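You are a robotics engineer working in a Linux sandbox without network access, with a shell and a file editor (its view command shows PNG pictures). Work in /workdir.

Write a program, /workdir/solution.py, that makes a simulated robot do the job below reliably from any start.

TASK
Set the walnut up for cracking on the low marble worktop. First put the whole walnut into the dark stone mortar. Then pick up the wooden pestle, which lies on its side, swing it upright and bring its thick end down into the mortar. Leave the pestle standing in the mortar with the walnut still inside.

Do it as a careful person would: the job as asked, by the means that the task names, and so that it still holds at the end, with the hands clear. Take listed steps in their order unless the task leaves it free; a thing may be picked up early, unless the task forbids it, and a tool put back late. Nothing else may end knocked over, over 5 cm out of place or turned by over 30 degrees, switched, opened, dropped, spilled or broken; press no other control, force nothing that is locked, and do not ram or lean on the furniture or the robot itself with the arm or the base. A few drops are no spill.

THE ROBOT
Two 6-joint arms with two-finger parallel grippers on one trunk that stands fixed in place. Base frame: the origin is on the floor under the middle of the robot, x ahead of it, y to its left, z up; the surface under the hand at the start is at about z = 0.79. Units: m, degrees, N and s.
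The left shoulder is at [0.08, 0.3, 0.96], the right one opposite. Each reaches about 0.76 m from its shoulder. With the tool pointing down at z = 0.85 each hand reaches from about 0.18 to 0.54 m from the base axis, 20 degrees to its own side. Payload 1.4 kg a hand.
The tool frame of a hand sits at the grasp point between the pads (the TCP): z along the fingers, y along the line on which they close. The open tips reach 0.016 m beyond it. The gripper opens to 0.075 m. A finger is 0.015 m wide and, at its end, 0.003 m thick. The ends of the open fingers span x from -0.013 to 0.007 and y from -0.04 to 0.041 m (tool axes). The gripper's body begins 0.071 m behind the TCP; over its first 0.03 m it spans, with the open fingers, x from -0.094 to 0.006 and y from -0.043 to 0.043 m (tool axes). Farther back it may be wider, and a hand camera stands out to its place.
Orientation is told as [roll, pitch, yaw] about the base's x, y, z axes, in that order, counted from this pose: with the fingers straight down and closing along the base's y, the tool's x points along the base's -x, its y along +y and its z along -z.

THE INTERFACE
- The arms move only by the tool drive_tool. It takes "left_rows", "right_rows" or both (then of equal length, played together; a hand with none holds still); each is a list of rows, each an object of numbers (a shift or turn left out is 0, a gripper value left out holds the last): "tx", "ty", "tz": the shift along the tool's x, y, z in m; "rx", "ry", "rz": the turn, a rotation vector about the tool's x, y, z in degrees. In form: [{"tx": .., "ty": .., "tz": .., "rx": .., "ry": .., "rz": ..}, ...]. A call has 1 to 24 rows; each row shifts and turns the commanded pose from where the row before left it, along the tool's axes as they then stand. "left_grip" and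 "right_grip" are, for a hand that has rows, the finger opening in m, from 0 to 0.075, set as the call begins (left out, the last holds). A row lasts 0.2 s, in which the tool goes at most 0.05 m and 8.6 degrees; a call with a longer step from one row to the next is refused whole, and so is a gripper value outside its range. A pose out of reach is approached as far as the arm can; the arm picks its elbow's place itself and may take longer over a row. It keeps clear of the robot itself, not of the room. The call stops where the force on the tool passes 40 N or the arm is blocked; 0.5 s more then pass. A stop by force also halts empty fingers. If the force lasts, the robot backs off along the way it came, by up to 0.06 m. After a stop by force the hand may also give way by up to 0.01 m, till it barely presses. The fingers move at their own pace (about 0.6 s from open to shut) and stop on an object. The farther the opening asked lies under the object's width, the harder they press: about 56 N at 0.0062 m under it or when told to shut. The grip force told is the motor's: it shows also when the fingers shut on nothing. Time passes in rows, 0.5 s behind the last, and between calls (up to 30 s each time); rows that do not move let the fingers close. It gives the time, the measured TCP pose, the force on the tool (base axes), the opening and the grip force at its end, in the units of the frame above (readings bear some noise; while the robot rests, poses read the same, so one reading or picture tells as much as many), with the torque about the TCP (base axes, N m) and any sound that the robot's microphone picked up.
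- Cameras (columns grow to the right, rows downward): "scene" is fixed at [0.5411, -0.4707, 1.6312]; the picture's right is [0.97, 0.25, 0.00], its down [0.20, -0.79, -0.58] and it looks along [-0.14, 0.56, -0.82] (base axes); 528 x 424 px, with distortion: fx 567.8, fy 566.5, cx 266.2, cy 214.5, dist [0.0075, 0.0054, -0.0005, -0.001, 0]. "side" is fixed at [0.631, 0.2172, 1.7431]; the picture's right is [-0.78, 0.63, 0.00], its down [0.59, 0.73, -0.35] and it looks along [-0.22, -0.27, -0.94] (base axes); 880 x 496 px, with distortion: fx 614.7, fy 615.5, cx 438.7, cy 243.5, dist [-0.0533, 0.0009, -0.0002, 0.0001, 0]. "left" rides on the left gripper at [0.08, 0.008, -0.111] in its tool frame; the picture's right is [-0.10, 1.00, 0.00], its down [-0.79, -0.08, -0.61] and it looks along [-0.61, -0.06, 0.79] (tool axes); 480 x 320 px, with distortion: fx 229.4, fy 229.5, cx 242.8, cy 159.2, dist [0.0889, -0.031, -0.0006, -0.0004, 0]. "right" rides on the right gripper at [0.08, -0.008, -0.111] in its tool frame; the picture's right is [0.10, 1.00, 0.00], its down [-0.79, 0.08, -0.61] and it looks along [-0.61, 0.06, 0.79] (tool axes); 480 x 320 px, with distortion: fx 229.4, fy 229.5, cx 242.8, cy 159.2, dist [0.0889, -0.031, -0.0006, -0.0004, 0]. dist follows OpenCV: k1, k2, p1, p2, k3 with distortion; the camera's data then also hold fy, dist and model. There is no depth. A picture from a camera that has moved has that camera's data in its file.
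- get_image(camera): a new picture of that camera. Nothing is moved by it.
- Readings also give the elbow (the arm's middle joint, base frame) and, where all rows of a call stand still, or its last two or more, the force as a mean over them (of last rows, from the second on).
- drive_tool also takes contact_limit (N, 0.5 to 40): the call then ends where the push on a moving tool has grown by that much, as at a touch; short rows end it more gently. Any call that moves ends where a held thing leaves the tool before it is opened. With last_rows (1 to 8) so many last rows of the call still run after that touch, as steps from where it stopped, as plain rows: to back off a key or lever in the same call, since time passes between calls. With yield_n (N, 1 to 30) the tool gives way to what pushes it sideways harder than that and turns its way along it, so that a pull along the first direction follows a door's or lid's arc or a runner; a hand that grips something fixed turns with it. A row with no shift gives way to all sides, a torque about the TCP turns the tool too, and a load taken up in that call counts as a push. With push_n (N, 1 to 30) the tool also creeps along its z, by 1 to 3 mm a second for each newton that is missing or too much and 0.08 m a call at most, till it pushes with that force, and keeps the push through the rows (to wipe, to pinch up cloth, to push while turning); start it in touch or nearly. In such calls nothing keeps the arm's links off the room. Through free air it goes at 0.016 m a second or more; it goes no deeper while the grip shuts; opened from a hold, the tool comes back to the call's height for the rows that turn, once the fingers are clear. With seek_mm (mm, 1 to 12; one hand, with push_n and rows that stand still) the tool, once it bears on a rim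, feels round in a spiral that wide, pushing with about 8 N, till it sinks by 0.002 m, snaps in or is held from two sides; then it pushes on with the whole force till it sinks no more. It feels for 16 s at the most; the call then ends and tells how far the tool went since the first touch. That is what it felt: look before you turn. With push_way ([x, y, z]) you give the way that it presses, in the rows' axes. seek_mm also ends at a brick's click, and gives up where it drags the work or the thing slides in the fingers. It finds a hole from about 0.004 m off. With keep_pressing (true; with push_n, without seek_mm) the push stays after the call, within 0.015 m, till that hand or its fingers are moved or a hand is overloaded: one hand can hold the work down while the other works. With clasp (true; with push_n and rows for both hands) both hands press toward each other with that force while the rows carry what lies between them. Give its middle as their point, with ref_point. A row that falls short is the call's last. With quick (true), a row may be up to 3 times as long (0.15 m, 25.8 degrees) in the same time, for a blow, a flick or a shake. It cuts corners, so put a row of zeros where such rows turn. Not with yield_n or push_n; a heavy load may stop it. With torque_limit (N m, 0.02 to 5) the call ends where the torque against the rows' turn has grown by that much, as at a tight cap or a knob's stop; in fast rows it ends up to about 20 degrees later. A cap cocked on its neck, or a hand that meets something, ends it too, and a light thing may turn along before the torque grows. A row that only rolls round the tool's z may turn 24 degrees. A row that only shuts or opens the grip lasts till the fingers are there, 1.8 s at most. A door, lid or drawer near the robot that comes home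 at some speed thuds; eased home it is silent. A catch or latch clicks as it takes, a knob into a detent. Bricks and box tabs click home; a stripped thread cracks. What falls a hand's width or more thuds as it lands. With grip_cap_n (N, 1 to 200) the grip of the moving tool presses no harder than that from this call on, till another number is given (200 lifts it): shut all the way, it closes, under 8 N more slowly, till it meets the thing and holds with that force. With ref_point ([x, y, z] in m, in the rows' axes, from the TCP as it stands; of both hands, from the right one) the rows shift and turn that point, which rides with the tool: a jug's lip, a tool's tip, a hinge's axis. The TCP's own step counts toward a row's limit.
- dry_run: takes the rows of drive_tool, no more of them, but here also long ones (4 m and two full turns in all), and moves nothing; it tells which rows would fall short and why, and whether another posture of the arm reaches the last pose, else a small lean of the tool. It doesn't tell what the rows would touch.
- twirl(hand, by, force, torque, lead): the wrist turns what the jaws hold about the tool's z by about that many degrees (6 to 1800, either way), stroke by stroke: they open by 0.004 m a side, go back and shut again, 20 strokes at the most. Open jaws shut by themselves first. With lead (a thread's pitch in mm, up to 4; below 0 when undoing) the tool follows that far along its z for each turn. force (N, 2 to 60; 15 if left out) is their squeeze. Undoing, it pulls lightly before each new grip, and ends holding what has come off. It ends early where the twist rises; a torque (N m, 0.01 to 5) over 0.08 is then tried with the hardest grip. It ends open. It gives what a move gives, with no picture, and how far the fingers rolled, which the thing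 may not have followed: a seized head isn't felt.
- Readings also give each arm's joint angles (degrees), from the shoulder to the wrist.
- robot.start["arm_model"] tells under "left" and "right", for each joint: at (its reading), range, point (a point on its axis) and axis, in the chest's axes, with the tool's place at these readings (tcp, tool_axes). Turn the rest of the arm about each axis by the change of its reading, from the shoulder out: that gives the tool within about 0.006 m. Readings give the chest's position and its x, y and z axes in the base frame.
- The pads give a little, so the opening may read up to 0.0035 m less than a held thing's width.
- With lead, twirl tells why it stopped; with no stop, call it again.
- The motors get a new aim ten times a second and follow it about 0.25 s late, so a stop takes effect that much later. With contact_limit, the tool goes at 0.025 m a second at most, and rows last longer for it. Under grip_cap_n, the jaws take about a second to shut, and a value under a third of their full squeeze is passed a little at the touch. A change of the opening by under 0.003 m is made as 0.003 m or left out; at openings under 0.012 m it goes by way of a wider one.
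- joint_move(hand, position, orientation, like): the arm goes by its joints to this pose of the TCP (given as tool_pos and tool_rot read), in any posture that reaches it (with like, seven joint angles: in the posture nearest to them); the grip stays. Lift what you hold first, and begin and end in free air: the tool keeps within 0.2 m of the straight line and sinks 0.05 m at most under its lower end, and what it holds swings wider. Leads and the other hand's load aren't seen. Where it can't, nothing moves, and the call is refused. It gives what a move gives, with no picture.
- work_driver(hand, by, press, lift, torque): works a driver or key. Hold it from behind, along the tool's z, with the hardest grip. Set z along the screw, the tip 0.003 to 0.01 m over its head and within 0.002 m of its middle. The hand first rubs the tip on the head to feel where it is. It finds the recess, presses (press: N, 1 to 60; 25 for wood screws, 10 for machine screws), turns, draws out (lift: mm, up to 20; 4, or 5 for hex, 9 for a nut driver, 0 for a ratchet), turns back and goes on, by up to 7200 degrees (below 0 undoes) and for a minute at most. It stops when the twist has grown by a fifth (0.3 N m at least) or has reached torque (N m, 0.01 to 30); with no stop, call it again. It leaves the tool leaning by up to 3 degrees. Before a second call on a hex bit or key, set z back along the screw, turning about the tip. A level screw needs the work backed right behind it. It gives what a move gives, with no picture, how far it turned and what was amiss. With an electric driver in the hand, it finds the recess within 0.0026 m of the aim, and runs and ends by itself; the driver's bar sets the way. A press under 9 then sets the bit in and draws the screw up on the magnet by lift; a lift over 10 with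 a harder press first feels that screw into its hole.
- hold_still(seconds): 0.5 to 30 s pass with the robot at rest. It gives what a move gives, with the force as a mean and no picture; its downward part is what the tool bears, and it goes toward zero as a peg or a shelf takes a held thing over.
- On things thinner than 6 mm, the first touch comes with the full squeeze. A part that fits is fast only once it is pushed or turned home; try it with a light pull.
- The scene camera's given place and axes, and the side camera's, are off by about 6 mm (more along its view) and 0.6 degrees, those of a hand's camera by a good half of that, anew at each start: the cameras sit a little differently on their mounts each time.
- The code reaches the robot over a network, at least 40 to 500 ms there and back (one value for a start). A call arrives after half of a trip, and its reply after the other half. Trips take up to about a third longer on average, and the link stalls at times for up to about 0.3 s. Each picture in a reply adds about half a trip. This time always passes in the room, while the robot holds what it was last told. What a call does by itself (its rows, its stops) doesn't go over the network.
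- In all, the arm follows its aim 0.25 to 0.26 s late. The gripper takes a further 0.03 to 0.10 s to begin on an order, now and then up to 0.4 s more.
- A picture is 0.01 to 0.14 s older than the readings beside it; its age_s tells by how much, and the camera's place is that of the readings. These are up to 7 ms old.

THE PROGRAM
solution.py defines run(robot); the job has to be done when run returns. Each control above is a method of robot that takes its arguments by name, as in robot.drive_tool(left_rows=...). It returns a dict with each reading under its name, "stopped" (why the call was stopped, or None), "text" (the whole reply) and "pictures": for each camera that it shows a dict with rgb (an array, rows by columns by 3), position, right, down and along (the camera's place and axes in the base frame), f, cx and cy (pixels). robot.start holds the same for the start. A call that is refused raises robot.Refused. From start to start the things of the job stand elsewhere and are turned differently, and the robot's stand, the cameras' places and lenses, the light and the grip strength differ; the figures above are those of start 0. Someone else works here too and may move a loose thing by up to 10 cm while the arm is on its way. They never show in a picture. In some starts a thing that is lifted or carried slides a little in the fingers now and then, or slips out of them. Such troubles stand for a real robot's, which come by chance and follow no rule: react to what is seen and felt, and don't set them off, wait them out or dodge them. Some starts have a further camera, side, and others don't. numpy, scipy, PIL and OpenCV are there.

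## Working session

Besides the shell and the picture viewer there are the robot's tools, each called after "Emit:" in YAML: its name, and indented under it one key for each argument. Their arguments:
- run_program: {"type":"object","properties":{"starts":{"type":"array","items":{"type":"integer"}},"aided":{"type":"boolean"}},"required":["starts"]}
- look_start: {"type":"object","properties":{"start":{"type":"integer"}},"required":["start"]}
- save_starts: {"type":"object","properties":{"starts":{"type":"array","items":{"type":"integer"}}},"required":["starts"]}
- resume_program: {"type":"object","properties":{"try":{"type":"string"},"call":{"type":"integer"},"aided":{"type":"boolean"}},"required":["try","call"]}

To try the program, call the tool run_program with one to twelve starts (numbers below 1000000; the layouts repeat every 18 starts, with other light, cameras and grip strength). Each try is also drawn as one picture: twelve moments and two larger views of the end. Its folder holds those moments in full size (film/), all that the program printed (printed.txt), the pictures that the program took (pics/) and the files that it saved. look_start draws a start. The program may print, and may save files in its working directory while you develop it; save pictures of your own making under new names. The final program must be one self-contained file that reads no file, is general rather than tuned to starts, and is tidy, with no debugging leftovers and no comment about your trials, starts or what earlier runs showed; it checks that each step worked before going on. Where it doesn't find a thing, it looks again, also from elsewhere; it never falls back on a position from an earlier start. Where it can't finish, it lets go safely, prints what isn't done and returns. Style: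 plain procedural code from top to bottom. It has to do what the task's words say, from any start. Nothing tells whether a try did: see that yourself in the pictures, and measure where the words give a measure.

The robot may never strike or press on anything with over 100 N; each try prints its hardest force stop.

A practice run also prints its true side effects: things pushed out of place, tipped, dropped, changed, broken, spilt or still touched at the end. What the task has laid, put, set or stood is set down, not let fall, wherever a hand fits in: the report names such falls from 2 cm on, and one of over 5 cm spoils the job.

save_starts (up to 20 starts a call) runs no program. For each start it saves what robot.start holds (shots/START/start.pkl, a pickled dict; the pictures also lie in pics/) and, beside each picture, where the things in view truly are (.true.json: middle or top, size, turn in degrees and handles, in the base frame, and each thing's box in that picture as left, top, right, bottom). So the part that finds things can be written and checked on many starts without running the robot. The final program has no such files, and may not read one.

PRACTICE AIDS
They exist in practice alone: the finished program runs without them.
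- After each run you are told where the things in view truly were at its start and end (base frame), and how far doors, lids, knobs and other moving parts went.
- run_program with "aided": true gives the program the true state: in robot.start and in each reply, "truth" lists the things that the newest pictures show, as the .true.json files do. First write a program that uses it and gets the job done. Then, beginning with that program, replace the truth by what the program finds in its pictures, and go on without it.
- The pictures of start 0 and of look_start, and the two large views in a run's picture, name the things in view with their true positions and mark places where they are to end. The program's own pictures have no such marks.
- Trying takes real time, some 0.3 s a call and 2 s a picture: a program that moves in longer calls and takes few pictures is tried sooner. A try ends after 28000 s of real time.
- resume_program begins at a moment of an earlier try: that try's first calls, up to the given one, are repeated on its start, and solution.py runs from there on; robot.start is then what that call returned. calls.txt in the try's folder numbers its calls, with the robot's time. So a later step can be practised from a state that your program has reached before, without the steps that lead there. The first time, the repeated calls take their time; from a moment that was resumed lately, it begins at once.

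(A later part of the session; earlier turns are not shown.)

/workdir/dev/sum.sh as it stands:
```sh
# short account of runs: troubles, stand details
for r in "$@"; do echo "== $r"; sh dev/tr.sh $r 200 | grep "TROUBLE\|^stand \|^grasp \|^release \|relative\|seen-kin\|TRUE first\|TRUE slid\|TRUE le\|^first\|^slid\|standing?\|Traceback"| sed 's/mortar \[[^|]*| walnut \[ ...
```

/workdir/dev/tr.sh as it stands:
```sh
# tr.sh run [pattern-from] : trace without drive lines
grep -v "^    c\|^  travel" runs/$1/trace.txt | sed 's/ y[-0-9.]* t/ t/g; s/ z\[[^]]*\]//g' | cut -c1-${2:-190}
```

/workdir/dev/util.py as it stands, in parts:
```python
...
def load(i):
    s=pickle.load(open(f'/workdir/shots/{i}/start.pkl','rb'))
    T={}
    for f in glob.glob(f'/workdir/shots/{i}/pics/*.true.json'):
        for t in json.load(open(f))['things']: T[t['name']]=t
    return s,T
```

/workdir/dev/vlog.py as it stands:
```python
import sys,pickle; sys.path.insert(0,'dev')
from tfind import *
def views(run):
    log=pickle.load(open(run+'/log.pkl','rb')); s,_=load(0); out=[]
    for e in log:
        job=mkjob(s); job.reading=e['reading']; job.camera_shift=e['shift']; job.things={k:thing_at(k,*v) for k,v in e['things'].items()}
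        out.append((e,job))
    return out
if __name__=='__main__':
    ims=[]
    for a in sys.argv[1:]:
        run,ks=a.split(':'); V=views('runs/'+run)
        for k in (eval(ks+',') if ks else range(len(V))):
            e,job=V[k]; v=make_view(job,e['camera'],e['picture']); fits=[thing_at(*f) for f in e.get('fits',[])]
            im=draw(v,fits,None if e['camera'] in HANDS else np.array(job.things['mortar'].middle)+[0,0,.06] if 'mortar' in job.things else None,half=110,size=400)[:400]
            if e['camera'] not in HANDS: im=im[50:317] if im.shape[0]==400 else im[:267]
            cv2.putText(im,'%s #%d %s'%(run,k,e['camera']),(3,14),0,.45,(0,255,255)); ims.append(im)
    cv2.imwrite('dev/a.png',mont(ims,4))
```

Emit:
run_program:
  starts: [511,7342,18205,93417,152008,274113,366950,481237,590664,702391,845518,967075]

```text
start 511: the program ran to its end; ended at 138 s after 88 calls; force stops 0; side effects: none; picture: runs/016_start511/film.png
truly, at the start (base frame, m): walnut middle [0.47, -0.072, 0.806], turned 14.0 degrees; stone mortar middle [0.655, -0.034, 0.848], turned -162.0 degrees; pestle middle [0.6, 0.15, 0.807], turned 0.0 degrees; curtain ring middle [0.382, 0.318, 0.7], slid to 0.0 (shut 0.0, open 0.08); curtain ring middle [0.382, -0.252, 0.7], slid to 0.0 (shut 0.0, open 0.478); curtain ring middle [0.382, -0.366, 0.7], slid to 0.0 (shut 0.0, open 0.558); curtain ring middle [0.382, 0.176, 0.7], slid to 0.0 (shut 0.0, open 0.159); curtain ring middle [0.382, -0.14, 0.7], slid to 0.0 (shut 0.0, open 0.399); curtain ring middle [0.382, -0.455, 0.7], slid to 0.0 (shut 0.0, open 0.638); pecorino piece middle [0.67, -0.39, 0.825], turned -96.0 degrees; curtain ring middle [0.382, 0.055, 0.7], slid to 0.0 (shut 0.0,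 open 0.239); curtain ring middle [0.382, -0.051, 0.7], slid to 0.0 (shut 0.0, open 0.319); curtain ring middle [0.382, -0.544, 0.7], slid to 0.0 (shut 0.0, open 0.718); pecorino piece middle [0.67, -0.45, 0.825], turned -82.0 degrees; wooden board middle [0.7, -0.42, 0.8], turned -90.0 degrees; dry bread crust middle [0.725, -0.39, 0.825], turned -98.0 degrees
truly, at the end (base frame, m): walnut middle [0.636, -0.034, 0.837], turned -122.0 degrees; stone mortar middle [0.655, -0.034, 0.848], turned -162.0 degrees; pestle middle [0.696, -0.023, 0.915], turned 157.0 degrees; curtain ring middle [0.382, -0.252, 0.7], slid to 0.0 (shut 0.0, open 0.478); curtain ring middle [0.382, 0.318, 0.7], slid to 0.0 (shut 0.0, open 0.08); curtain ring middle [0.382, -0.366, 0.7], slid to 0.0 (shut 0.0, open 0.558); curtain ring middle [0.382, -0.14, 0.7], slid to 0.0 (shut 0.0, open 0.399); curtain ring middle [0.382, -0.455, 0.7], slid to 0.0 (shut 0.0, open 0.638); pecorino piece middle [0.67, -0.39, 0.825], turned -96.0 degrees; pecorino piece middle [0.67, -0.45, 0.825], turned -82.0 degrees; curtain ring middle [0.382, -0.051, 0.7], slid to 0.0 (shut 0.0, open 0.319); wooden board middle [0.7, -0.42, 0.8], turned -90.0 degrees; dry bread crust middle [0.725, -0.39, 0.825], turned -98.0 degrees; dry bread crust middle [0.725, -0.45, 0.825], turned -95.0 degrees
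truly, parts that move: curtain ring slides from 0 (shut) to 80 (open) mm: 0 at the start, 0 to 0 on the way, 0 at the end; curtain ring slides from 0 (shut) to 478 (open) mm: 0 at the start, 0 to 0 on the way, 0 at the end; curtain ring slides from 0 (shut) to 558 (open) mm: 0 at the start, 0 to 0 on the way, 0 at the end; curtain ring slides from 0 (shut) to 159 (open) mm: 0 at the start, 0 to 0 on the way, 0 at the end; curtain ring slides from 0 (shut) to 399 (open) mm: 0 at the start, 0 to 0 on the way, 0 at the end; curtain ring slides from 0 (shut) to 638 (open) mm: 0 at the start, 0 to 0 on the way, 0 at the end; curtain ring slides from 0 (shut) to 239 (open) mm: 0 at the start, 0 to 0 on the way, 0 at the end; curtain ring slides from 0 (shut) to 319 (open) mm: 0 at the start, 0 to 0 on the way, 0 at the end
The walnut is in the mortar and the pestle stands in it.

start 7342: the program ran to its end; ended at 119 s after 66 calls; force stops 0; side effects: none; picture: runs/016_start7342/film.png
truly, at the start (base frame, m): walnut middle [0.38, -0.23, 0.806], turned 82.0 degrees; stone mortar middle [0.548, -0.171, 0.848], turned -67.0 degrees; pestle middle [0.5, 0.15, 0.807], turned 0.0 degrees; pecorino piece middle [0.57, -0.39, 0.825], turned -96.0 degrees; pecorino piece middle [0.57, -0.45, 0.825], turned -82.0 degrees; wooden board middle [0.6, -0.42, 0.8], turned -90.0 degrees; dry bread crust middle [0.625, -0.39, 0.825], turned -98.0 degrees; dry bread crust middle [0.625, -0.45, 0.825], turned -95.0 degrees
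truly, at the end (base frame, m): walnut middle [0.567, -0.165, 0.837], turned 99.0 degrees; stone mortar middle [0.548, -0.171, 0.848], turned -67.0 degrees; pestle middle [0.51, -0.187, 0.915], turned 128.0 degrees; pecorino piece middle [0.57, -0.39, 0.825], turned -96.0 degrees; pecorino piece middle [0.57, -0.45, 0.825], turned -82.0 degrees; dry bread crust middle [0.625, -0.39, 0.825], turned -98.0 degrees; wooden board middle [0.6, -0.42, 0.8], turned -90.0 degrees; dry bread crust middle [0.625, -0.45, 0.825], turned -95.0 degrees
truly, parts that move: curtain ring slides from 0 (shut) to 399 (open) mm: 0 at the start, 0 to 0 on the way, 0 at the end; curtain ring slides from 0 (shut) to 239 (open) mm: 0 at the start, 0 to 0 on the way, 0 at the end; curtain ring slides from 0 (shut) to 319 (open) mm: 0 at the start, 0 to 0 on the way, 0 at the end
The walnut is in the mortar and the pestle stands in it.

start 18205: the program ran to its end; ended at 157 s after 87 calls; force stops 0; side effects: none; picture: runs/016_start18205/film.png
truly, at the start (base frame, m): walnut middle [0.47, -0.072, 0.806], turned 14.0 degrees; stone mortar middle [0.655, -0.034, 0.848], turned -162.0 degrees; pestle middle [0.6, 0.15, 0.807], turned 0.0 degrees; curtain ring middle [0.382, 0.318, 0.7], slid to 0.0 (shut 0.0, open 0.08); curtain ring middle [0.382, -0.252, 0.7], slid to 0.0 (shut 0.0, open 0.478); curtain ring middle [0.382, -0.366, 0.7], slid to 0.0 (shut 0.0, open 0.558); curtain ring middle [0.382, 0.176, 0.7], slid to 0.0 (shut 0.0, open 0.159); curtain ring middle [0.382, -0.455, 0.7], slid to 0.0 (shut 0.0, open 0.638); curtain ring middle [0.382, -0.14, 0.7], slid to 0.0 (shut 0.0, open 0.399); pecorino piece middle [0.67, -0.39, 0.825], turned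 -96.0 degrees; curtain ring middle [0.382, -0.544, 0.7], slid to 0.0 (shut 0.0, open 0.718); curtain ring middle [0.382, -0.051, 0.7], slid to 0.0 (shut 0.0, open 0.319); curtain ring middle [0.382, 0.055, 0.7], slid to 0.0 (shut 0.0, open 0.239); pecorino piece middle [0.67, -0.45, 0.825], turned -82.0 degrees; wooden board middle [0.7, -0.42, 0.8], turned -90.0 degrees; dry bread crust middle [0.725, -0.39, 0.825], turned -98.0 degrees
truly, at the end (base frame, m): walnut middle [0.635, -0.032, 0.835], turned -77.0 degrees; stone mortar middle [0.655, -0.034, 0.848], turned -162.0 degrees; pestle middle [0.696, -0.021, 0.914], turned 155.0 degrees; curtain ring middle [0.382, -0.252, 0.7], slid to 0.0 (shut 0.0, open 0.478); curtain ring middle [0.382, -0.14, 0.7], slid to 0.0 (shut 0.0, open 0.399); pecorino piece middle [0.67, -0.39, 0.825], turned -96.0 degrees; pecorino piece middle [0.67, -0.45, 0.825], turned -82.0 degrees; curtain ring middle [0.382, -0.051, 0.7], slid to 0.0 (shut 0.0, open 0.319); wooden board middle [0.7, -0.42, 0.8], turned -90.0 degrees; dry bread crust middle [0.725, -0.39, 0.825], turned -98.0 degrees; dry bread crust middle [0.725, -0.45, 0.825], turned -95.0 degrees
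truly, parts that move: curtain ring slides from 0 (shut) to 80 (open) mm: 0 at the start, 0 to 0 on the way, 0 at the end; curtain ring slides from 0 (shut) to 478 (open) mm: 0 at the start, 0 to 0 on the way, 0 at the end; curtain ring slides from 0 (shut) to 558 (open) mm: 0 at the start, 0 to 0 on the way, 0 at the end; curtain ring slides from 0 (shut) to 159 (open) mm: 0 at the start, 0 to 0 on the way, 0 at the end; curtain ring slides from 0 (shut) to 638 (open) mm: 0 at the start, 0 to 0 on the way, 0 at the end; curtain ring slides from 0 (shut) to 399 (open) mm: 0 at the start, 0 to 0 on the way, 0 at the end; curtain ring slides from 0 (shut) to 718 (open) mm: 0 at the start, 0 to 0 on the way, 0 at the end; curtain ring slides from 0 (shut) to 319 (open) mm: 0 at the start, 0 to 0 on the way, 0 at the end
The walnut is in the mortar and the pestle stands in it.

start 93417: the program ran to its end; ended at 141 s after 91 calls; force stops 0; side effects: none; picture: runs/016_start93417/film.png
truly, at the start (base frame, m): walnut middle [0.512, -0.122, 0.806], turned -107.0 degrees; stone mortar middle [0.615, 0.023, 0.848], turned 78.0 degrees; pestle middle [0.55, 0.2, 0.807], turned 0.0 degrees; curtain ring middle [0.332, 0.226, 0.7], slid to 0.0 (shut 0.0, open 0.159); curtain ring middle [0.332, -0.202, 0.7], slid to 0.0 (shut 0.0, open 0.478); pecorino piece middle [0.62, -0.34, 0.825], turned -96.0 degrees; pecorino piece middle [0.62, -0.4, 0.825], turned -82.0 degrees; wooden board middle [0.65, -0.37, 0.8], turned -90.0 degrees; curtain ring middle [0.332, 0.105, 0.7], slid to 0.0 (shut 0.0, open 0.239); curtain ring middle [0.332, -0.09, 0.7], slid to 0.0 (shut 0.0, open 0.399); dry bread crust middle [0.675, -0.34, 0.825], turned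 -98.0 degrees; dry bread crust middle [0.675, -0.4, 0.825], turned -95.0 degrees; curtain ring middle [0.332, -0.001, 0.7], slid to 0.0 (shut 0.0, open 0.319); bowl middle [0.665, -0.65, 0.821], turned 103.0 degrees
truly, at the end (base frame, m): walnut middle [0.622, 0.04, 0.834], turned -40.0 degrees; stone mortar middle [0.615, 0.023, 0.848], turned 78.0 degrees; pestle middle [0.602, -0.017, 0.915], turned 145.0 degrees; pecorino piece middle [0.62, -0.34, 0.825], turned -96.0 degrees; pecorino piece middle [0.62, -0.4, 0.825], turned -82.0 degrees; wooden board middle [0.65, -0.37, 0.8], turned -90.0 degrees; dry bread crust middle [0.675, -0.34, 0.825], turned -98.0 degrees; dry bread crust middle [0.675, -0.4, 0.825], turned -95.0 degrees; curtain ring middle [0.332, -0.001, 0.7], slid to 0.0 (shut 0.0, open 0.319)
truly, parts that move: curtain ring slides from 0 (shut) to 159 (open) mm: 0 at the start, 0 to 0 on the way, 0 at the end; curtain ring slides from 0 (shut) to 478 (open) mm: 0 at the start, 0 to 0 on the way, 0 at the end; curtain ring slides from 0 (shut) to 239 (open) mm: 0 at the start, 0 to 0 on the way, 0 at the end; curtain ring slides from 0 (shut) to 399 (open) mm: 0 at the start, 0 to 0 on the way, 0 at the end; curtain ring slides from 0 (shut) to 319 (open) mm: 0 at the start, 0 to 0 on the way, 0 at the end; oven door turns from 0 (shut) to 88 (open) degrees: -0 at the start, -0 to -0 on the way, -0 at the end
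The walnut is in the mortar and the pestle stands in it.

start 152008: the program ran to its end; ended at 107 s after 66 calls; force stops 0; side effects: none; picture: runs/016_start152008/film.png
truly, at the start (base frame, m): walnut middle [0.38, -0.23, 0.806], turned 82.0 degrees; stone mortar middle [0.548, -0.171, 0.848], turned -67.0 degrees; pestle middle [0.5, 0.15, 0.807], turned 0.0 degrees; pecorino piece middle [0.57, -0.39, 0.825], turned -96.0 degrees; pecorino piece middle [0.57, -0.45, 0.825], turned -82.0 degrees; wooden board middle [0.6, -0.42, 0.8], turned -90.0 degrees; dry bread crust middle [0.625, -0.39, 0.825], turned -98.0 degrees; dry bread crust middle [0.625, -0.45, 0.825], turned -95.0 degrees
truly, at the end (base frame, m): walnut middle [0.533, -0.182, 0.835], turned 82.0 degrees; stone mortar middle [0.548, -0.171, 0.848], turned -67.0 degrees; pestle middle [0.582, -0.145, 0.915], turned 124.0 degrees; pecorino piece middle [0.57, -0.39, 0.825], turned -96.0 degrees; pecorino piece middle [0.57, -0.45, 0.825], turned -82.0 degrees; dry bread crust middle [0.625, -0.39, 0.825], turned -98.0 degrees; wooden board middle [0.6, -0.42, 0.8], turned -90.0 degrees; dry bread crust middle [0.625, -0.45, 0.825], turned -95.0 degrees
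truly, parts that move: curtain ring slides from 0 (shut) to 399 (open) mm: 0 at the start, 0 to 0 on the way, 0 at the end; curtain ring slides from 0 (shut) to 319 (open) mm: 0 at the start, 0 to 0 on the way, 0 at the end; curtain ring slides from 0 (shut) to 239 (open) mm: 0 at the start, 0 to 0 on the way, 0 at the end; oven door turns from 0 (shut) to 88 (open) degrees: -0 at the start, -0 to -0 on the way, -0 at the end
The walnut is in the mortar and the pestle stands in it.

start 274113: the program ran to its end; ended at 144 s after 89 calls; force stops 0; side effects: none; picture: runs/016_start274113/film.png
truly, at the start (base frame, m): walnut middle [0.486, -0.223, 0.806], turned -131.0 degrees; stone mortar middle [0.463, -0.109, 0.848], turned 11.0 degrees; pestle middle [0.5, 0.1, 0.807], turned 0.0 degrees; curtain ring middle [0.282, -0.302, 0.7], slid to 0.0 (shut 0.0, open 0.478); curtain ring middle [0.282, 0.268, 0.7], slid to 0.0 (shut 0.0, open 0.08); curtain ring middle [0.282, -0.19, 0.7], slid to 0.0 (shut 0.0, open 0.399); pecorino piece middle [0.57, -0.5, 0.825], turned -82.0 degrees; dry bread crust middle [0.625, -0.44, 0.825], turned -98.0 degrees; wooden board middle [0.6, -0.47, 0.8], turned -90.0 degrees; curtain ring middle [0.282, 0.126, 0.7], slid to 0.0 (shut 0.0, open 0.159); dry bread crust middle [0.625, -0.5, 0.825], turned -95.0 degrees; curtain ring middle [0.282, 0.005, 0.7], slid to 0.0 (shut 0.0, open 0.239)
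truly, at the end (base frame, m): walnut middle [0.465, -0.089, 0.836], turned 152.0 degrees; stone mortar middle [0.463, -0.109, 0.848], turned 11.0 degrees; pestle middle [0.461, -0.151, 0.914], turned 129.0 degrees; pecorino piece middle [0.57, -0.44, 0.825], turned -96.0 degrees; curtain ring middle [0.282, -0.302, 0.7], slid to 0.0 (shut 0.0, open 0.478); curtain ring middle [0.282, 0.268, 0.7], slid to 0.0 (shut 0.0, open 0.08); pecorino piece middle [0.57, -0.5, 0.825], turned -82.0 degrees; dry bread crust middle [0.625, -0.44, 0.825], turned -98.0 degrees; curtain ring middle [0.282, -0.19, 0.7], slid to 0.0 (shut 0.0, open 0.399); curtain ring middle [0.282, -0.416, 0.7], slid to 0.0 (shut 0.0, open 0.558); wooden board middle [0.6, -0.47, 0.8], turned -90.0 degrees; dry bread crust middle [0.625, -0.5, 0.825], turned -95.0 degrees; curtain ring middle [0.282, 0.126, 0.7], slid to 0.0 (shut 0.0, open 0.159); curtain ring middle [0.282, 0.005, 0.7], slid to 0.0 (shut 0.0, open 0.239)
truly, parts that move: curtain ring slides from 0 (shut) to 478 (open) mm: 0 at the start, 0 to 0 on the way, 0 at the end; curtain ring slides from 0 (shut) to 80 (open) mm: 0 at the start, 0 to 0 on the way, 0 at the end; curtain ring slides from 0 (shut) to 399 (open) mm: 0 at the start, 0 to 0 on the way, 0 at the end; curtain ring slides from 0 (shut) to 159 (open) mm: 0 at the start, 0 to 0 on the way, 0 at the end; curtain ring slides from 0 (shut) to 239 (open) mm: 0 at the start, 0 to 0 on the way, 0 at the end; curtain ring slides from 0 (shut) to 638 (open) mm: 0 at the start, 0 to 0 on the way, 0 at the end; curtain ring slides from 0 (shut) to 718 (open) mm: 0 at the start, 0 to 0 on the way, 0 at the end; curtain ring slides from 0 (shut) to 558 (open) mm: 0 at the start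, 0 to 0 on the way, 0 at the end
The walnut is in the mortar and the pestle stands in it.

start 366950: the program ran to its end; ended at 159 s after 88 calls; force stops 0; side effects: none; picture: runs/016_start366950/film.png
truly, at the start (base frame, m): walnut middle [0.612, -0.102, 0.806], turned 3.0 degrees; stone mortar middle [0.441, -0.042, 0.848], turned 165.0 degrees; pestle middle [0.55, 0.15, 0.807], turned 0.0 degrees; curtain ring middle [0.332, -0.252, 0.7], slid to 0.0 (shut 0.0, open 0.478); curtain ring middle [0.332, 0.318, 0.7], slid to 0.0 (shut 0.0, open 0.08); curtain ring middle [0.332, 0.176, 0.7], slid to 0.0 (shut 0.0, open 0.159); curtain ring middle [0.332, -0.14, 0.7], slid to 0.0 (shut 0.0, open 0.399); pecorino piece middle [0.62, -0.45, 0.825], turned -82.0 degrees; wooden board middle [0.65, -0.42, 0.8], turned -90.0 degrees; dry bread crust middle [0.675, -0.39, 0.825], turned -98.0 degrees; curtain ring middle [0.332, -0.051, 0.7], slid to 0.0 (shut 0.0, open 0.319); dry bread crust middle [0.675, -0.45, 0.825], turned -95.0 degrees; curtain ring middle [0.332, 0.055, 0.7], slid to 0.0 (shut 0.0, open 0.239); curtain ring middle [0.332, 0.685, 0.87], slid to 0.0 (shut 0.0, open 0.08); curtain ring middle [0.332, -0.699, 0.7], slid to 0.0 (shut 0.0, open 0.797)
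truly, at the end (base frame, m): walnut middle [0.439, -0.06, 0.835], turned 0.0 degrees; stone mortar middle [0.441, -0.041, 0.848], turned 166.0 degrees; pestle middle [0.456, -0.003, 0.915], turned 180.0 degrees; pecorino piece middle [0.62, -0.39, 0.825], turned -96.0 degrees; curtain ring middle [0.332, 0.318, 0.7], slid to 0.0 (shut 0.0, open 0.08); pecorino piece middle [0.62, -0.45, 0.825], turned -82.0 degrees; curtain ring middle [0.332, -0.455, 0.7], slid to 0.0 (shut 0.0, open 0.638); curtain ring middle [0.332, 0.176, 0.7], slid to 0.0 (shut 0.0, open 0.159); wooden board middle [0.65, -0.42, 0.8], turned -90.0 degrees; dry bread crust middle [0.675, -0.39, 0.825], turned -98.0 degrees; dry bread crust middle [0.675, -0.45, 0.825], turned -95.0 degrees; curtain ring middle [0.332, 0.055, 0.7], slid to 0.0 (shut 0.0, open 0.239); curtain ring middle [0.332, 0.685, 0.87], slid to 0.0 (shut 0.0, open 0.08)
truly, parts that move: curtain ring slides from 0 (shut) to 478 (open) mm: 0 at the start, 0 to 0 on the way, 0 at the end; curtain ring slides from 0 (shut) to 80 (open) mm: 0 at the start, 0 to 0 on the way, 0 at the end; curtain ring slides from 0 (shut) to 159 (open) mm: 0 at the start, 0 to 0 on the way, 0 at the end; curtain ring slides from 0 (shut) to 399 (open) mm: 0 at the start, 0 to 0 on the way, 0 at the end; curtain ring slides from 0 (shut) to 319 (open) mm: 0 at the start, 0 to 0 on the way, 0 at the end; curtain ring slides from 0 (shut) to 239 (open) mm: 0 at the start, 0 to 0 on the way, 0 at the end; curtain ring slides from 0 (shut) to 797 (open) mm: 0 at the start, 0 to 0 on the way, 0 at the end; curtain ring slides from 0 (shut) to 638 (open) mm: 0 at the start, 0 to 0 on the way, 0 at the end
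The walnut is in the mortar and the pestle stands in it.

start 481237: the program ran to its end; ended at 124 s after 89 calls; force stops 0; side effects: none; picture: runs/016_start481237/film.png
truly, at the start (base frame, m): walnut middle [0.47, -0.072, 0.806], turned 14.0 degrees; stone mortar middle [0.655, -0.034, 0.848], turned -162.0 degrees; pestle middle [0.6, 0.15, 0.807], turned 0.0 degrees; curtain ring middle [0.382, 0.318, 0.7], slid to 0.0 (shut 0.0, open 0.08); curtain ring middle [0.382, -0.252, 0.7], slid to 0.0 (shut 0.0, open 0.478); curtain ring middle [0.382, -0.366, 0.7], slid to 0.0 (shut 0.0, open 0.558); curtain ring middle [0.382, 0.176, 0.7], slid to 0.0 (shut 0.0, open 0.159); curtain ring middle [0.382, -0.455, 0.7], slid to 0.0 (shut 0.0, open 0.638); curtain ring middle [0.382, -0.14, 0.7], slid to 0.0 (shut 0.0, open 0.399); pecorino piece middle [0.67, -0.39, 0.825], turned -96.0 degrees; curtain ring middle [0.382, -0.544, 0.7], slid to 0.0 (shut 0.0, open 0.718); curtain ring middle [0.382, 0.055, 0.7], slid to 0.0 (shut 0.0, open 0.239); curtain ring middle [0.382, -0.051, 0.7], slid to 0.0 (shut 0.0, open 0.319); pecorino piece middle [0.67, -0.45, 0.825], turned -82.0 degrees; wooden board middle [0.7, -0.42, 0.8], turned -90.0 degrees; dry bread crust middle [0.725, -0.39, 0.825], turned -98.0 degrees
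truly, at the end (base frame, m): walnut middle [0.636, -0.038, 0.836], turned -107.0 degrees; stone mortar middle [0.655, -0.034, 0.848], turned -162.0 degrees; pestle middle [0.696, -0.02, 0.914], turned 175.0 degrees; curtain ring middle [0.382, -0.14, 0.7], slid to 0.0 (shut 0.0, open 0.399); pecorino piece middle [0.67, -0.39, 0.825], turned -96.0 degrees; pecorino piece middle [0.67, -0.45, 0.825], turned -82.0 degrees; curtain ring middle [0.382, -0.051, 0.7], slid to 0.0 (shut 0.0, open 0.319); wooden board middle [0.7, -0.42, 0.8], turned -90.0 degrees; dry bread crust middle [0.725, -0.39, 0.825], turned -98.0 degrees; dry bread crust middle [0.725, -0.45, 0.825], turned -95.0 degrees
truly, parts that move: curtain ring slides from 0 (shut) to 80 (open) mm: 0 at the start, 0 to 0 on the way, 0 at the end; curtain ring slides from 0 (shut) to 478 (open) mm: 0 at the start, 0 to 0 on the way, 0 at the end; curtain ring slides from 0 (shut) to 558 (open) mm: 0 at the start, 0 to 0 on the way, 0 at the end; curtain ring slides from 0 (shut) to 159 (open) mm: 0 at the start, 0 to 0 on the way, 0 at the end; curtain ring slides from 0 (shut) to 638 (open) mm: 0 at the start, 0 to 0 on the way, 0 at the end; curtain ring slides from 0 (shut) to 399 (open) mm: 0 at the start, 0 to 0 on the way, 0 at the end; curtain ring slides from 0 (shut) to 718 (open) mm: 0 at the start, 0 to 0 on the way, 0 at the end; curtain ring slides from 0 (shut) to 239 (open) mm: 0 at the start, 0 to 0 on the way, 0 at the end
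The walnut is in the mortar and the pestle stands in it.

start 590664: the program ran to its end; ended at 136 s after 88 calls; force stops 0; side effects: none; picture: runs/016_start590664/film.png
truly, at the start (base frame, m): walnut middle [0.643, -0.239, 0.806], turned 93.0 degrees; stone mortar middle [0.7, -0.043, 0.848], turned 94.0 degrees; pestle middle [0.6, 0.1, 0.807], turned 0.0 degrees; curtain ring middle [0.382, -0.302, 0.7], slid to 0.0 (shut 0.0, open 0.478); curtain ring middle [0.382, 0.268, 0.7], slid to 0.0 (shut 0.0, open 0.08); curtain ring middle [0.382, -0.19, 0.7], slid to 0.0 (shut 0.0, open 0.399); curtain ring middle [0.382, -0.416, 0.7], slid to 0.0 (shut 0.0, open 0.558); curtain ring middle [0.382, 0.126, 0.7], slid to 0.0 (shut 0.0, open 0.159); curtain ring middle [0.382, -0.101, 0.7], slid to 0.0 (shut 0.0, open 0.319); curtain ring middle [0.382, -0.505, 0.7], slid to 0.0 (shut 0.0, open 0.638); pecorino piece middle [0.67, -0.44, 0.825], turned -96.0 degrees; pecorino piece middle [0.67, -0.5, 0.825], turned -82.0 degrees; wooden board middle [0.7, -0.47, 0.8], turned -90.0 degrees; dry bread crust middle [0.725, -0.44, 0.825], turned -98.0 degrees; dry bread crust middle [0.725, -0.5, 0.825], turned -95.0 degrees
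truly, at the end (base frame, m): walnut middle [0.681, -0.043, 0.835], turned 94.0 degrees; stone mortar middle [0.7, -0.043, 0.848], turned 94.0 degrees; pestle middle [0.74, -0.031, 0.915], turned 159.0 degrees; curtain ring middle [0.382, -0.101, 0.7], slid to 0.0 (shut 0.0, open 0.319); pecorino piece middle [0.67, -0.44, 0.825], turned -96.0 degrees; pecorino piece middle [0.67, -0.5, 0.825], turned -82.0 degrees; dry bread crust middle [0.725, -0.44, 0.825], turned -98.0 degrees; wooden board middle [0.7, -0.47, 0.8], turned -90.0 degrees; dry bread crust middle [0.725, -0.5, 0.825], turned -95.0 degrees
truly, parts that move: curtain ring slides from 0 (shut) to 478 (open) mm: 0 at the start, 0 to 0 on the way, 0 at the end; curtain ring slides from 0 (shut) to 80 (open) mm: 0 at the start, 0 to 0 on the way, 0 at the end; curtain ring slides from 0 (shut) to 399 (open) mm: 0 at the start, 0 to 0 on the way, 0 at the end; curtain ring slides from 0 (shut) to 558 (open) mm: 0 at the start, 0 to 0 on the way, 0 at the end; curtain ring slides from 0 (shut) to 159 (open) mm: 0 at the start, 0 to 0 on the way, 0 at the end; curtain ring slides from 0 (shut) to 319 (open) mm: 0 at the start, 0 to 0 on the way, 0 at the end; curtain ring slides from 0 (shut) to 638 (open) mm: 0 at the start, 0 to 0 on the way, 0 at the end; oven door turns from 0 (shut) to 88 (open) degrees: -0 at the start, -0 to -0 on the way, -0 at the end
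The walnut is in the mortar and the pestle stands in it.

start 702391: the program ran to its end; ended at 167 s after 87 calls; force stops 0; side effects: none; picture: runs/016_start702391/film.png
truly, at the start (base frame, m): walnut middle [0.402, -0.163, 0.806], turned -34.0 degrees; stone mortar middle [0.616, -0.156, 0.848], turned 157.0 degrees; pestle middle [0.55, 0.15, 0.807], turned 0.0 degrees; curtain ring middle [0.332, -0.252, 0.7], slid to 0.0 (shut 0.0, open 0.478); curtain ring middle [0.332, 0.176, 0.7], slid to 0.0 (shut 0.0, open 0.159); pecorino piece middle [0.62, -0.39, 0.825], turned -96.0 degrees; curtain ring middle [0.332, -0.14, 0.7], slid to 0.0 (shut 0.0, open 0.399); pecorino piece middle [0.62, -0.45, 0.825], turned -82.0 degrees; wooden board middle [0.65, -0.42, 0.8], turned -90.0 degrees; dry bread crust middle [0.675, -0.39, 0.825], turned -98.0 degrees; curtain ring middle [0.332, 0.055, 0.7], slid to 0.0 (shut 0.0, open 0.239); curtain ring middle [0.332, -0.051, 0.7], slid to 0.0 (shut 0.0, open 0.319); dry bread crust middle [0.675, -0.45, 0.825], turned -95.0 degrees
truly, at the end (base frame, m): walnut middle [0.601, -0.167, 0.836], turned -45.0 degrees; stone mortar middle [0.616, -0.156, 0.848], turned 157.0 degrees; pestle middle [0.649, -0.132, 0.915], turned 144.0 degrees; pecorino piece middle [0.62, -0.39, 0.825], turned -96.0 degrees; pecorino piece middle [0.62, -0.45, 0.825], turned -82.0 degrees; dry bread crust middle [0.675, -0.39, 0.825], turned -98.0 degrees; wooden board middle [0.65, -0.42, 0.8], turned -90.0 degrees; dry bread crust middle [0.675, -0.45, 0.825], turned -95.0 degrees
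truly, parts that move: curtain ring slides from 0 (shut) to 478 (open) mm: 0 at the start, 0 to 0 on the way, 0 at the end; curtain ring slides from 0 (shut) to 159 (open) mm: 0 at the start, 0 to 0 on the way, 0 at the end; curtain ring slides from 0 (shut) to 399 (open) mm: 0 at the start, 0 to 0 on the way, 0 at the end; curtain ring slides from 0 (shut) to 239 (open) mm: 0 at the start, 0 to 0 on the way, 0 at the end; curtain ring slides from 0 (shut) to 319 (open) mm: 0 at the start, 0 to 0 on the way, 0 at the end; curtain ring slides from 0 (shut) to 80 (open) mm: 0 at the start, 0 to 0 on the way, 0 at the end; oven door turns from 0 (shut) to 88 (open) degrees: -0 at the start, -0 to -0 on the way, -0 at the end
The walnut is in the mortar and the pestle stands in it.

start 845518: the program ran to its end; ended at 213 s after 125 calls; force stops 0; side effects: none; picture: runs/016_start845518/film.png
truly, at the start (base frame, m): walnut middle [0.459, -0.133, 0.806], turned -49.0 degrees; stone mortar middle [0.755, 0.024, 0.848], turned -95.0 degrees; pestle middle [0.6, 0.2, 0.807], turned 0.0 degrees; curtain ring middle [0.382, -0.316, 0.7], slid to 0.0 (shut 0.0, open 0.558); curtain ring middle [0.382, 0.368, 0.7], slid to 0.0 (shut 0.0, open 0.08); curtain ring middle [0.382, 0.226, 0.7], slid to 0.0 (shut 0.0, open 0.159); curtain ring middle [0.382, -0.405, 0.7], slid to 0.0 (shut 0.0, open 0.638); curtain ring middle [0.382, -0.202, 0.7], slid to 0.0 (shut 0.0, open 0.478); curtain ring middle [0.382, -0.494, 0.7], slid to 0.0 (shut 0.0, open 0.718); curtain ring middle [0.382, 0.105, 0.7], slid to 0.0 (shut 0.0, open 0.239); pecorino piece middle [0.67, -0.34, 0.825], turned -96.0 degrees; curtain ring middle [0.382, -0.09, 0.7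], slid to 0.0 (shut 0.0, open 0.399); pecorino piece middle [0.67, -0.4, 0.825], turned -82.0 degrees; wooden board middle [0.7, -0.37, 0.8], turned -90.0 degrees; dry bread crust middle [0.725, -0.34, 0.825], turned -98.0 degrees; dry bread crust middle [0.725, -0.4, 0.825], turned -95.0 degrees
truly, at the end (base frame, m): walnut middle [0.763, 0.007, 0.836], turned -77.0 degrees; stone mortar middle [0.755, 0.024, 0.848], turned -95.0 degrees; pestle middle [0.764, 0.065, 0.915], turned 164.0 degrees; curtain ring middle [0.382, -0.316, 0.7], slid to 0.0 (shut 0.0, open 0.558); curtain ring middle [0.382, -0.202, 0.7], slid to 0.0 (shut 0.0, open 0.478); pecorino piece middle [0.67, -0.34, 0.825], turned -96.0 degrees; pecorino piece middle [0.67, -0.4, 0.825], turned -82.0 degrees; curtain ring middle [0.382, -0.09, 0.7], slid to 0.0 (shut 0.0, open 0.399); wooden board middle [0.7, -0.37, 0.8], turned -90.0 degrees; dry bread crust middle [0.725, -0.34, 0.825], turned -98.0 degrees; dry bread crust middle [0.725, -0.4, 0.825], turned -95.0 degrees; curtain ring middle [0.382, -0.001, 0.7], slid to 0.0 (shut 0.0, open 0.319)
truly, parts that move: curtain ring slides from 0 (shut) to 558 (open) mm: 0 at the start, 0 to 0 on the way, 0 at the end; curtain ring slides from 0 (shut) to 80 (open) mm: 0 at the start, 0 to 0 on the way, 0 at the end; curtain ring slides from 0 (shut) to 159 (open) mm: 0 at the start, 0 to 0 on the way, 0 at the end; curtain ring slides from 0 (shut) to 638 (open) mm: 0 at the start, 0 to 0 on the way, 0 at the end; curtain ring slides from 0 (shut) to 478 (open) mm: 0 at the start, 0 to 0 on the way, 0 at the end; curtain ring slides from 0 (shut) to 718 (open) mm: 0 at the start, 0 to 0 on the way, 0 at the end; curtain ring slides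 from 0 (shut) to 239 (open) mm: 0 at the start, 0 to 0 on the way, 0 at the end; curtain ring slides from 0 (shut) to 399 (open) mm: 0 at the start, 0 to 0 on the way, 0 at the end
Trying again: the pestle cannot be stood in the mortar as it is held.
The walnut is in the mortar and the pestle stands in it.

start 967075: the program ran to its end; ended at 144 s after 87 calls; force stops 0; side effects: none; picture: runs/016_start967075/film.png
truly, at the start (base frame, m): walnut middle [0.47, -0.072, 0.806], turned 14.0 degrees; stone mortar middle [0.655, -0.034, 0.848], turned -162.0 degrees; pestle middle [0.6, 0.15, 0.807], turned 0.0 degrees; curtain ring middle [0.382, 0.318, 0.7], slid to 0.0 (shut 0.0, open 0.08); curtain ring middle [0.382, -0.252, 0.7], slid to 0.0 (shut 0.0, open 0.478); curtain ring middle [0.382, -0.366, 0.7], slid to 0.0 (shut 0.0, open 0.558); curtain ring middle [0.382, 0.176, 0.7], slid to 0.0 (shut 0.0, open 0.159); curtain ring middle [0.382, -0.455, 0.7], slid to 0.0 (shut 0.0, open 0.638); curtain ring middle [0.382, -0.14, 0.7], slid to 0.0 (shut 0.0, open 0.399); pecorino piece middle [0.67, -0.39, 0.825], turned -96.0 degrees; curtain ring middle [0.382, 0.055, 0.7], slid to 0.0 (shut 0.0, open 0.239); curtain ring middle [0.382, -0.544, 0.7], slid to 0.0 (shut 0.0, open 0.718); curtain ring middle [0.382, -0.051, 0.7], slid to 0.0 (shut 0.0, open 0.319); pecorino piece middle [0.67, -0.45, 0.825], turned -82.0 degrees; wooden board middle [0.7, -0.42, 0.8], turned -90.0 degrees; dry bread crust middle [0.725, -0.39, 0.825], turned -98.0 degrees
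truly, at the end (base frame, m): walnut middle [0.668, -0.048, 0.834], turned -93.0 degrees; stone mortar middle [0.655, -0.034, 0.848], turned -162.0 degrees; pestle middle [0.637, 0.003, 0.915], turned -156.0 degrees; curtain ring middle [0.382, 0.318, 0.7], slid to 0.0 (shut 0.0, open 0.08); curtain ring middle [0.382, -0.252, 0.7], slid to 0.0 (shut 0.0, open 0.478); curtain ring middle [0.382, -0.366, 0.7], slid to 0.0 (shut 0.0, open 0.558); curtain ring middle [0.382, -0.14, 0.7], slid to 0.0 (shut 0.0, open 0.399); curtain ring middle [0.382, -0.455, 0.7], slid to 0.0 (shut 0.0, open 0.638); pecorino piece middle [0.67, -0.39, 0.825], turned -96.0 degrees; pecorino piece middle [0.67, -0.45, 0.825], turned -82.0 degrees; curtain ring middle [0.382, -0.051, 0.7], slid to 0.0 (shut 0.0, open 0.319); wooden board middle [0.7, -0.42, 0.8], turned -90.0 degrees; dry bread crust middle [0.725, -0.39, 0.825], turned -98.0 degrees; dry bread crust middle [0.725, -0.45, 0.825], turned -95.0 degrees
truly, parts that move: curtain ring slides from 0 (shut) to 80 (open) mm: 0 at the start, 0 to 0 on the way, 0 at the end; curtain ring slides from 0 (shut) to 478 (open) mm: 0 at the start, 0 to 0 on the way, 0 at the end; curtain ring slides from 0 (shut) to 558 (open) mm: 0 at the start, 0 to 0 on the way, 0 at the end; curtain ring slides from 0 (shut) to 159 (open) mm: 0 at the start, 0 to 0 on the way, 0 at the end; curtain ring slides from 0 (shut) to 638 (open) mm: 0 at the start, 0 to 0 on the way, 0 at the end; curtain ring slides from 0 (shut) to 399 (open) mm: 0 at the start, 0 to 0 on the way, 0 at the end; curtain ring slides from 0 (shut) to 239 (open) mm: 0 at the start, 0 to 0 on the way, 0 at the end; curtain ring slides from 0 (shut) to 718 (open) mm: 0 at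 the start, 0 to 0 on the way, 0 at the end
Cannot look from there: the right hand finds no place to look from.
The walnut is in the mortar and the pestle stands in it.
```

```bash
cd /workdir; sh dev/sum.sh 016_start845518 016_start967075; sh dev/tr.sh 016_start845518 150 | grep "^load\|^\[" ; python3 - <<'E'
import cv2,glob,numpy as np
ims=[]
for d in sorted(glob.glob('runs/016_*')):
    f=cv2.imread(d+'/film.png'); im=cv2.resize(f[600:1000,70:570],(400,320)); cv2.putText(im,d[9:],(3,14),0,.5,(0,255,255)); ims.append(im)
cv2.imwrite('dev/a.png',np.vstack([np.hstack(ims[k:k+4]) for k in (0,4,8)]))
E
```

```text
== 016_start845518
release 0.9165000000000001 [80.0, -0.015, 0.007] [0.7423 0.0317 0.9168]
release 0.9165000000000001 [80.0, -0.015, 0.008] [0.7426 0.0272 0.9178]
grasp (-inf, None) False
grasp ((6.337948400858007), (0.128)) 4.999999999999919
stand -inf [-60.0, -180.0, -97.0, 0.027] [ 0.33 -0.57 -0.  ]
TROUBLE the pestle cannot be stood in the mortar as it is held
grasp ((6.341889020260794), (0.128)) 4.999999999999919
stand 3.64 [15.0, 120.0, 15.0, 0.024] [ 0.32 -0.54 -0.  ]
  seen-kin [-1. -2. -1.] tilt kin 0.6 seen 2.9
first touch [0.004 0.022 0.007]
slid [0.01  0.018 0.006]
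standing? [0.87 0.92] #51 pestle [0.7673 0.0625 0.9137] [0.06 0.29 0.96] q 0.87 
== 016_start967075
release 0.8845000000000001 [50.0, 0.02, 0.007] [ 0.6708 -0.0282  0.8865]
grasp (-inf, None) False
grasp ((6.616666666666667), (0.128)) 0.0
stand 4.07 [45.0, 150.0, 21.0, 0.027] [ 0.69 -0.57 -0.  ]
  seen-kin [  6. -10. -18.] tilt kin 0.7 seen 3.1
first touch [-0.007  0.018 -0.002]
standing? [0.88 0.93] #34 pestle [ 0.6386 -0.0052  0.9151] [-0.14  0.2   0.97] q 0.88 
load [ 0.0006 -0.      0.0066] [-1.     0.     0.007] -> [-0.0012 -0.      0.008 ] [-1.     0.     0.007]
load [-0.0012 -0.      0.008 ] [-1.     0.     0.007] -> [-0.0013 -0.0002  0.0095] [-1.     0.     0.007]
load [-0.0013 -0.0002  0.0095] [-1.     0.     0.007] -> [-0.0004 -0.0001  0.0098] [-1.    -0.     0.007]
[((0.83), 1), ((0.8), 5), ((0.09), 30)]
load [-0.0066  0.      0.0044] [-0.919 -0.     0.394] -> [-0.008   0.0006  0.0043] [-0.919 -0.01   0.394]
[(np.float32(0.45), 0), (np.float32(0.82), 14), (np.float32(0.55), 30)]
load [ 0.0311 -0.     -0.0007] [-0.989 -0.     0.145] -> [0.0309 0.0002 0.0069] [-0.995  0.    -0.098]
[(np.float32(0.8), 1), (np.float32(0.46), 15), (np.float32(0.55), 30)]
load [ 0.0293 -0.     -0.0013] [-0.991 -0.     0.137] -> [ 0.0289 -0.0001 -0.0018] [-0.989  0.002  0.148]
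```

View /workdir/dev/a.png

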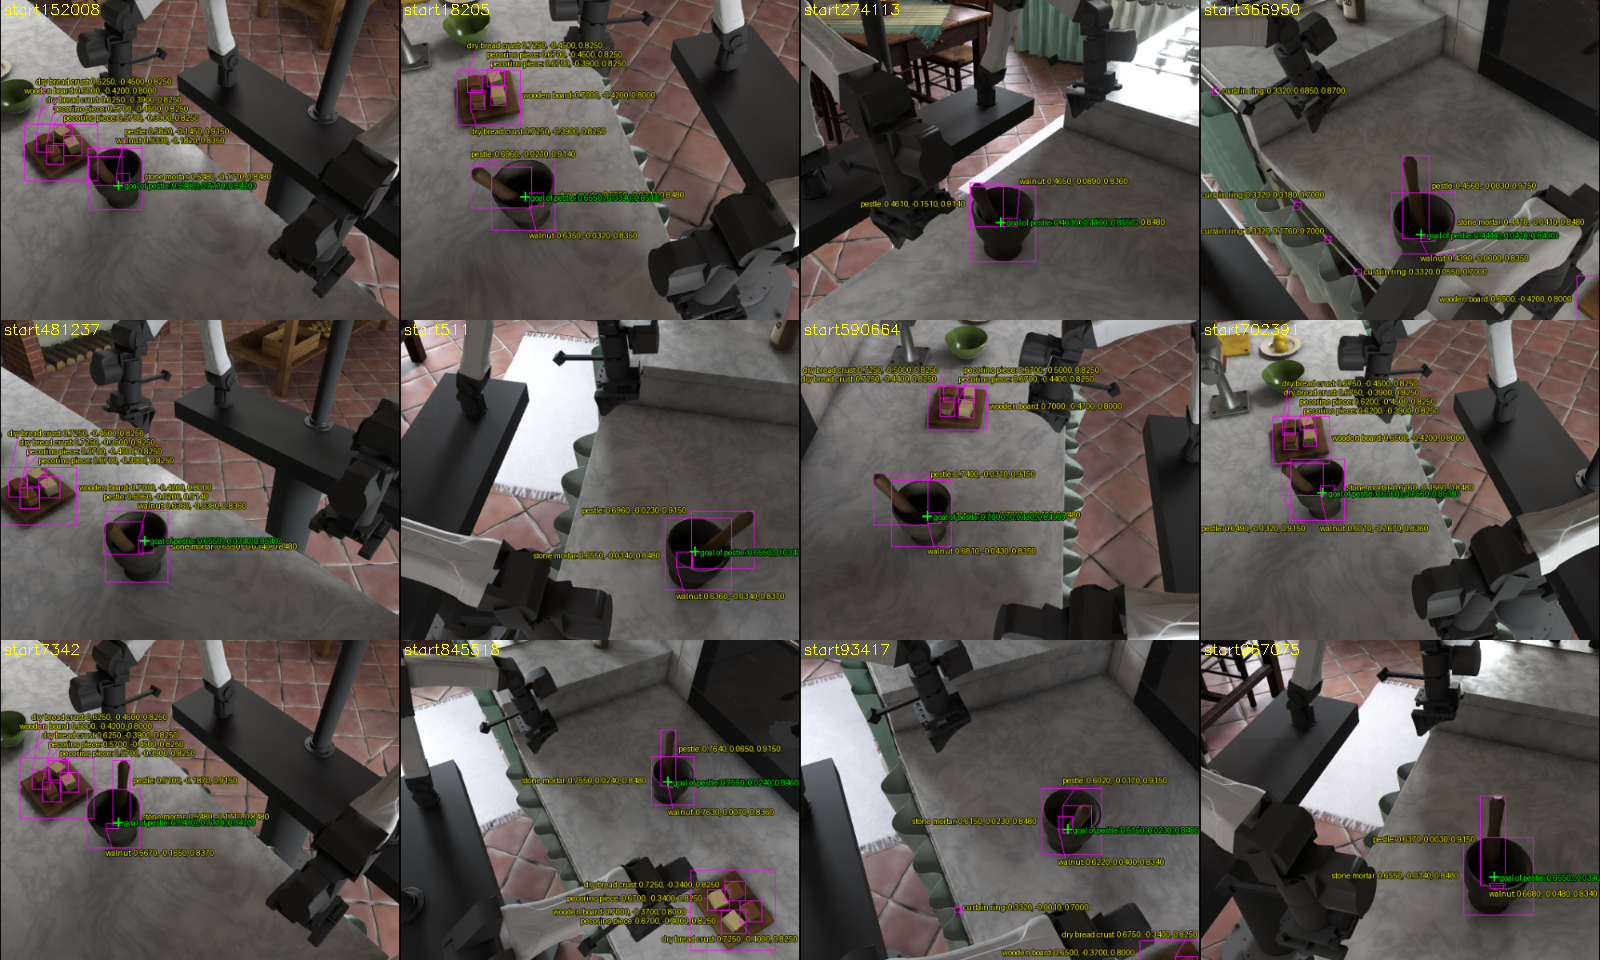

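```bash
cd /workdir && awk '/^release/{n++} n>=1' runs/016_start845518/trace.txt | head -24 | cut -c1-170; python3 - <<'E'
import pickle,glob
print([(d[14:], sorted({e['camera'] for e in pickle.load(open(d+'/log.pkl','rb'))}-{'left','right'})) for d in sorted(glob.glob('runs/016_*'))])
E
k=$(grep "^held" runs/016_start845518/trace.txt | sed -n 5p | grep -o "#[0-9]*" | tr -d '#'); k2=$(grep "^held" runs/016_start845518/trace.txt | sed -n 6p | grep -o "#[0-9]*" | tr -d '#'); python3 dev/vlog.py 016_start845518:$((k-1)),$k,$((k2-1)),$k2
```

```text
release 0.9165000000000001 [80.0, -0.015, 0.007] [0.7423 0.0317 0.9168]
  travel 2 -0.002 [0.026 0.023]
    c21 t32 r n9  -> [0.716, 0.0249, 0.945] [-0.5, -79.8, 26.6] gap 0.0330 F[-6.7, -4.2, 0.7] 
still? right 0.002 #13 mortar [0.7643 0.0437 0.8565] [-0.04 -0.04  1.  ] q 0.48 seen 0.38 fill 1.00 apart 0.92 strain 0.4 
still? scene 0.003 #13 mortar [0.7571 0.0144 0.85  ] [0. 0. 1.] q 0.99 seen 0.58 fill 0.99 apart 0.99 strain 0.2 
still? side 0.001 #13 mortar [0.7591 0.0234 0.8505] [ 0. -0.  1.] q 0.69 seen 0.79 fill 0.91 apart 0.98 strain 0.3 
    c25 t35 r n3  -> [0.7292, 0.0279, 0.9322] [-0.4, -80.0, 26.6] gap 0.0330 F[-11.7, -5.6, -0.5] 
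    c26 t36 r n2  -> [0.7355, 0.0297, 0.926] [1.1, -80.5, 24.9] gap 0.0330 F[-13.4, -6.6, 0.8] 
    c27 t37 r n2  -> [0.7463, 0.033, 0.9452] [2.5, -83.6, 23.6] gap 0.0330 F[-12.3, -5.2, 3.3] 
at release
    c28 t39 r n3  -> [0.7158, 0.017, 0.8966] [-0.4, -73.6, 26.2] gap 0.0330 F[14.9, 6.2, -2.6] 
scene #15 mortar [0.7602 0.0166 0.8482] [0. 0. 1.] q 0.93 seen 0.63 fill 0.98 apart 0.98 strain 0.2 
side #15 mortar [0.7598 0.0233 0.8488] [ 0. -0.  1.] q 0.66 seen 0.81 fill 0.86 apart 0.96 strain 0.2 
located False #15 mortar [0.76   0.0191 0.848 ] [0. 0. 1.] q 0.00 
  travel 2 -0.003 [-0.005  0.013]
    c31 t43 r n8  -> [0.6849, -0.0153, 0.9646] [0.0, -62.6, 24.6] gap 0.0330 F[-15.2, -5.5, -2.1] 
    c32 t44 r n3  -> [0.6864, -0.0155, 0.9374] [0.0, -59.7, 24.5] gap 0.0330 F[-2.7, -1.2, -0.2] 
close #16 mortar [0.765  0.0377 0.8563] [-0.03 -0.06  1.  ] q 0.52 seen 0.72 fill 0.99 apart 0.82 strain 1.6 
held #17 walnut [ 0.6943 -0.012   0.9328] [0.46 0.21 0.86] q 0.83 seen 0.57 fill 0.93 apart 0.71 strain 0.2 
load [-0.0013 -0.0002  0.0095] [-1.     0.     0.007] -> [-0.0004 -0.0001  0.0098] [-1.    -0.     0.007]
release 0.9165000000000001 [80.0, -0.015, 0.008] [0.7426 0.0272 0.9178]
  travel 2 -0.002 [0.017 0.023]
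    c35 t48 r n9  -> [0.7217, 0.0148, 0.951] [-0.1, -80.2, 25.4] gap 0.0329 F[-14.7, -6.4, -0.1] 
still? right 0.009 #20 mortar [0.7561 0.0377 0.8554] [-0.03 -0.05  1.  ] q 0.35 seen 0.36 fill 1.00 apart 0.88 strain 0.5 
[('152008', ['scene', 'side']), ('18205', ['scene', 'side']), ('274113', ['scene', 'side']), ('366950', ['scene', 'side']), ('481237', ['scene', 'side']), ('511', ['scene', 'side']), ('590664', ['scene', 'side']), ('702391', ['scene', 'side']), ('7342', ['scene', 'side']), ('845518', ['scene', 'side']), ('93417', ['scene', 'side']), ('967075', ['scene', 'side'])]
```

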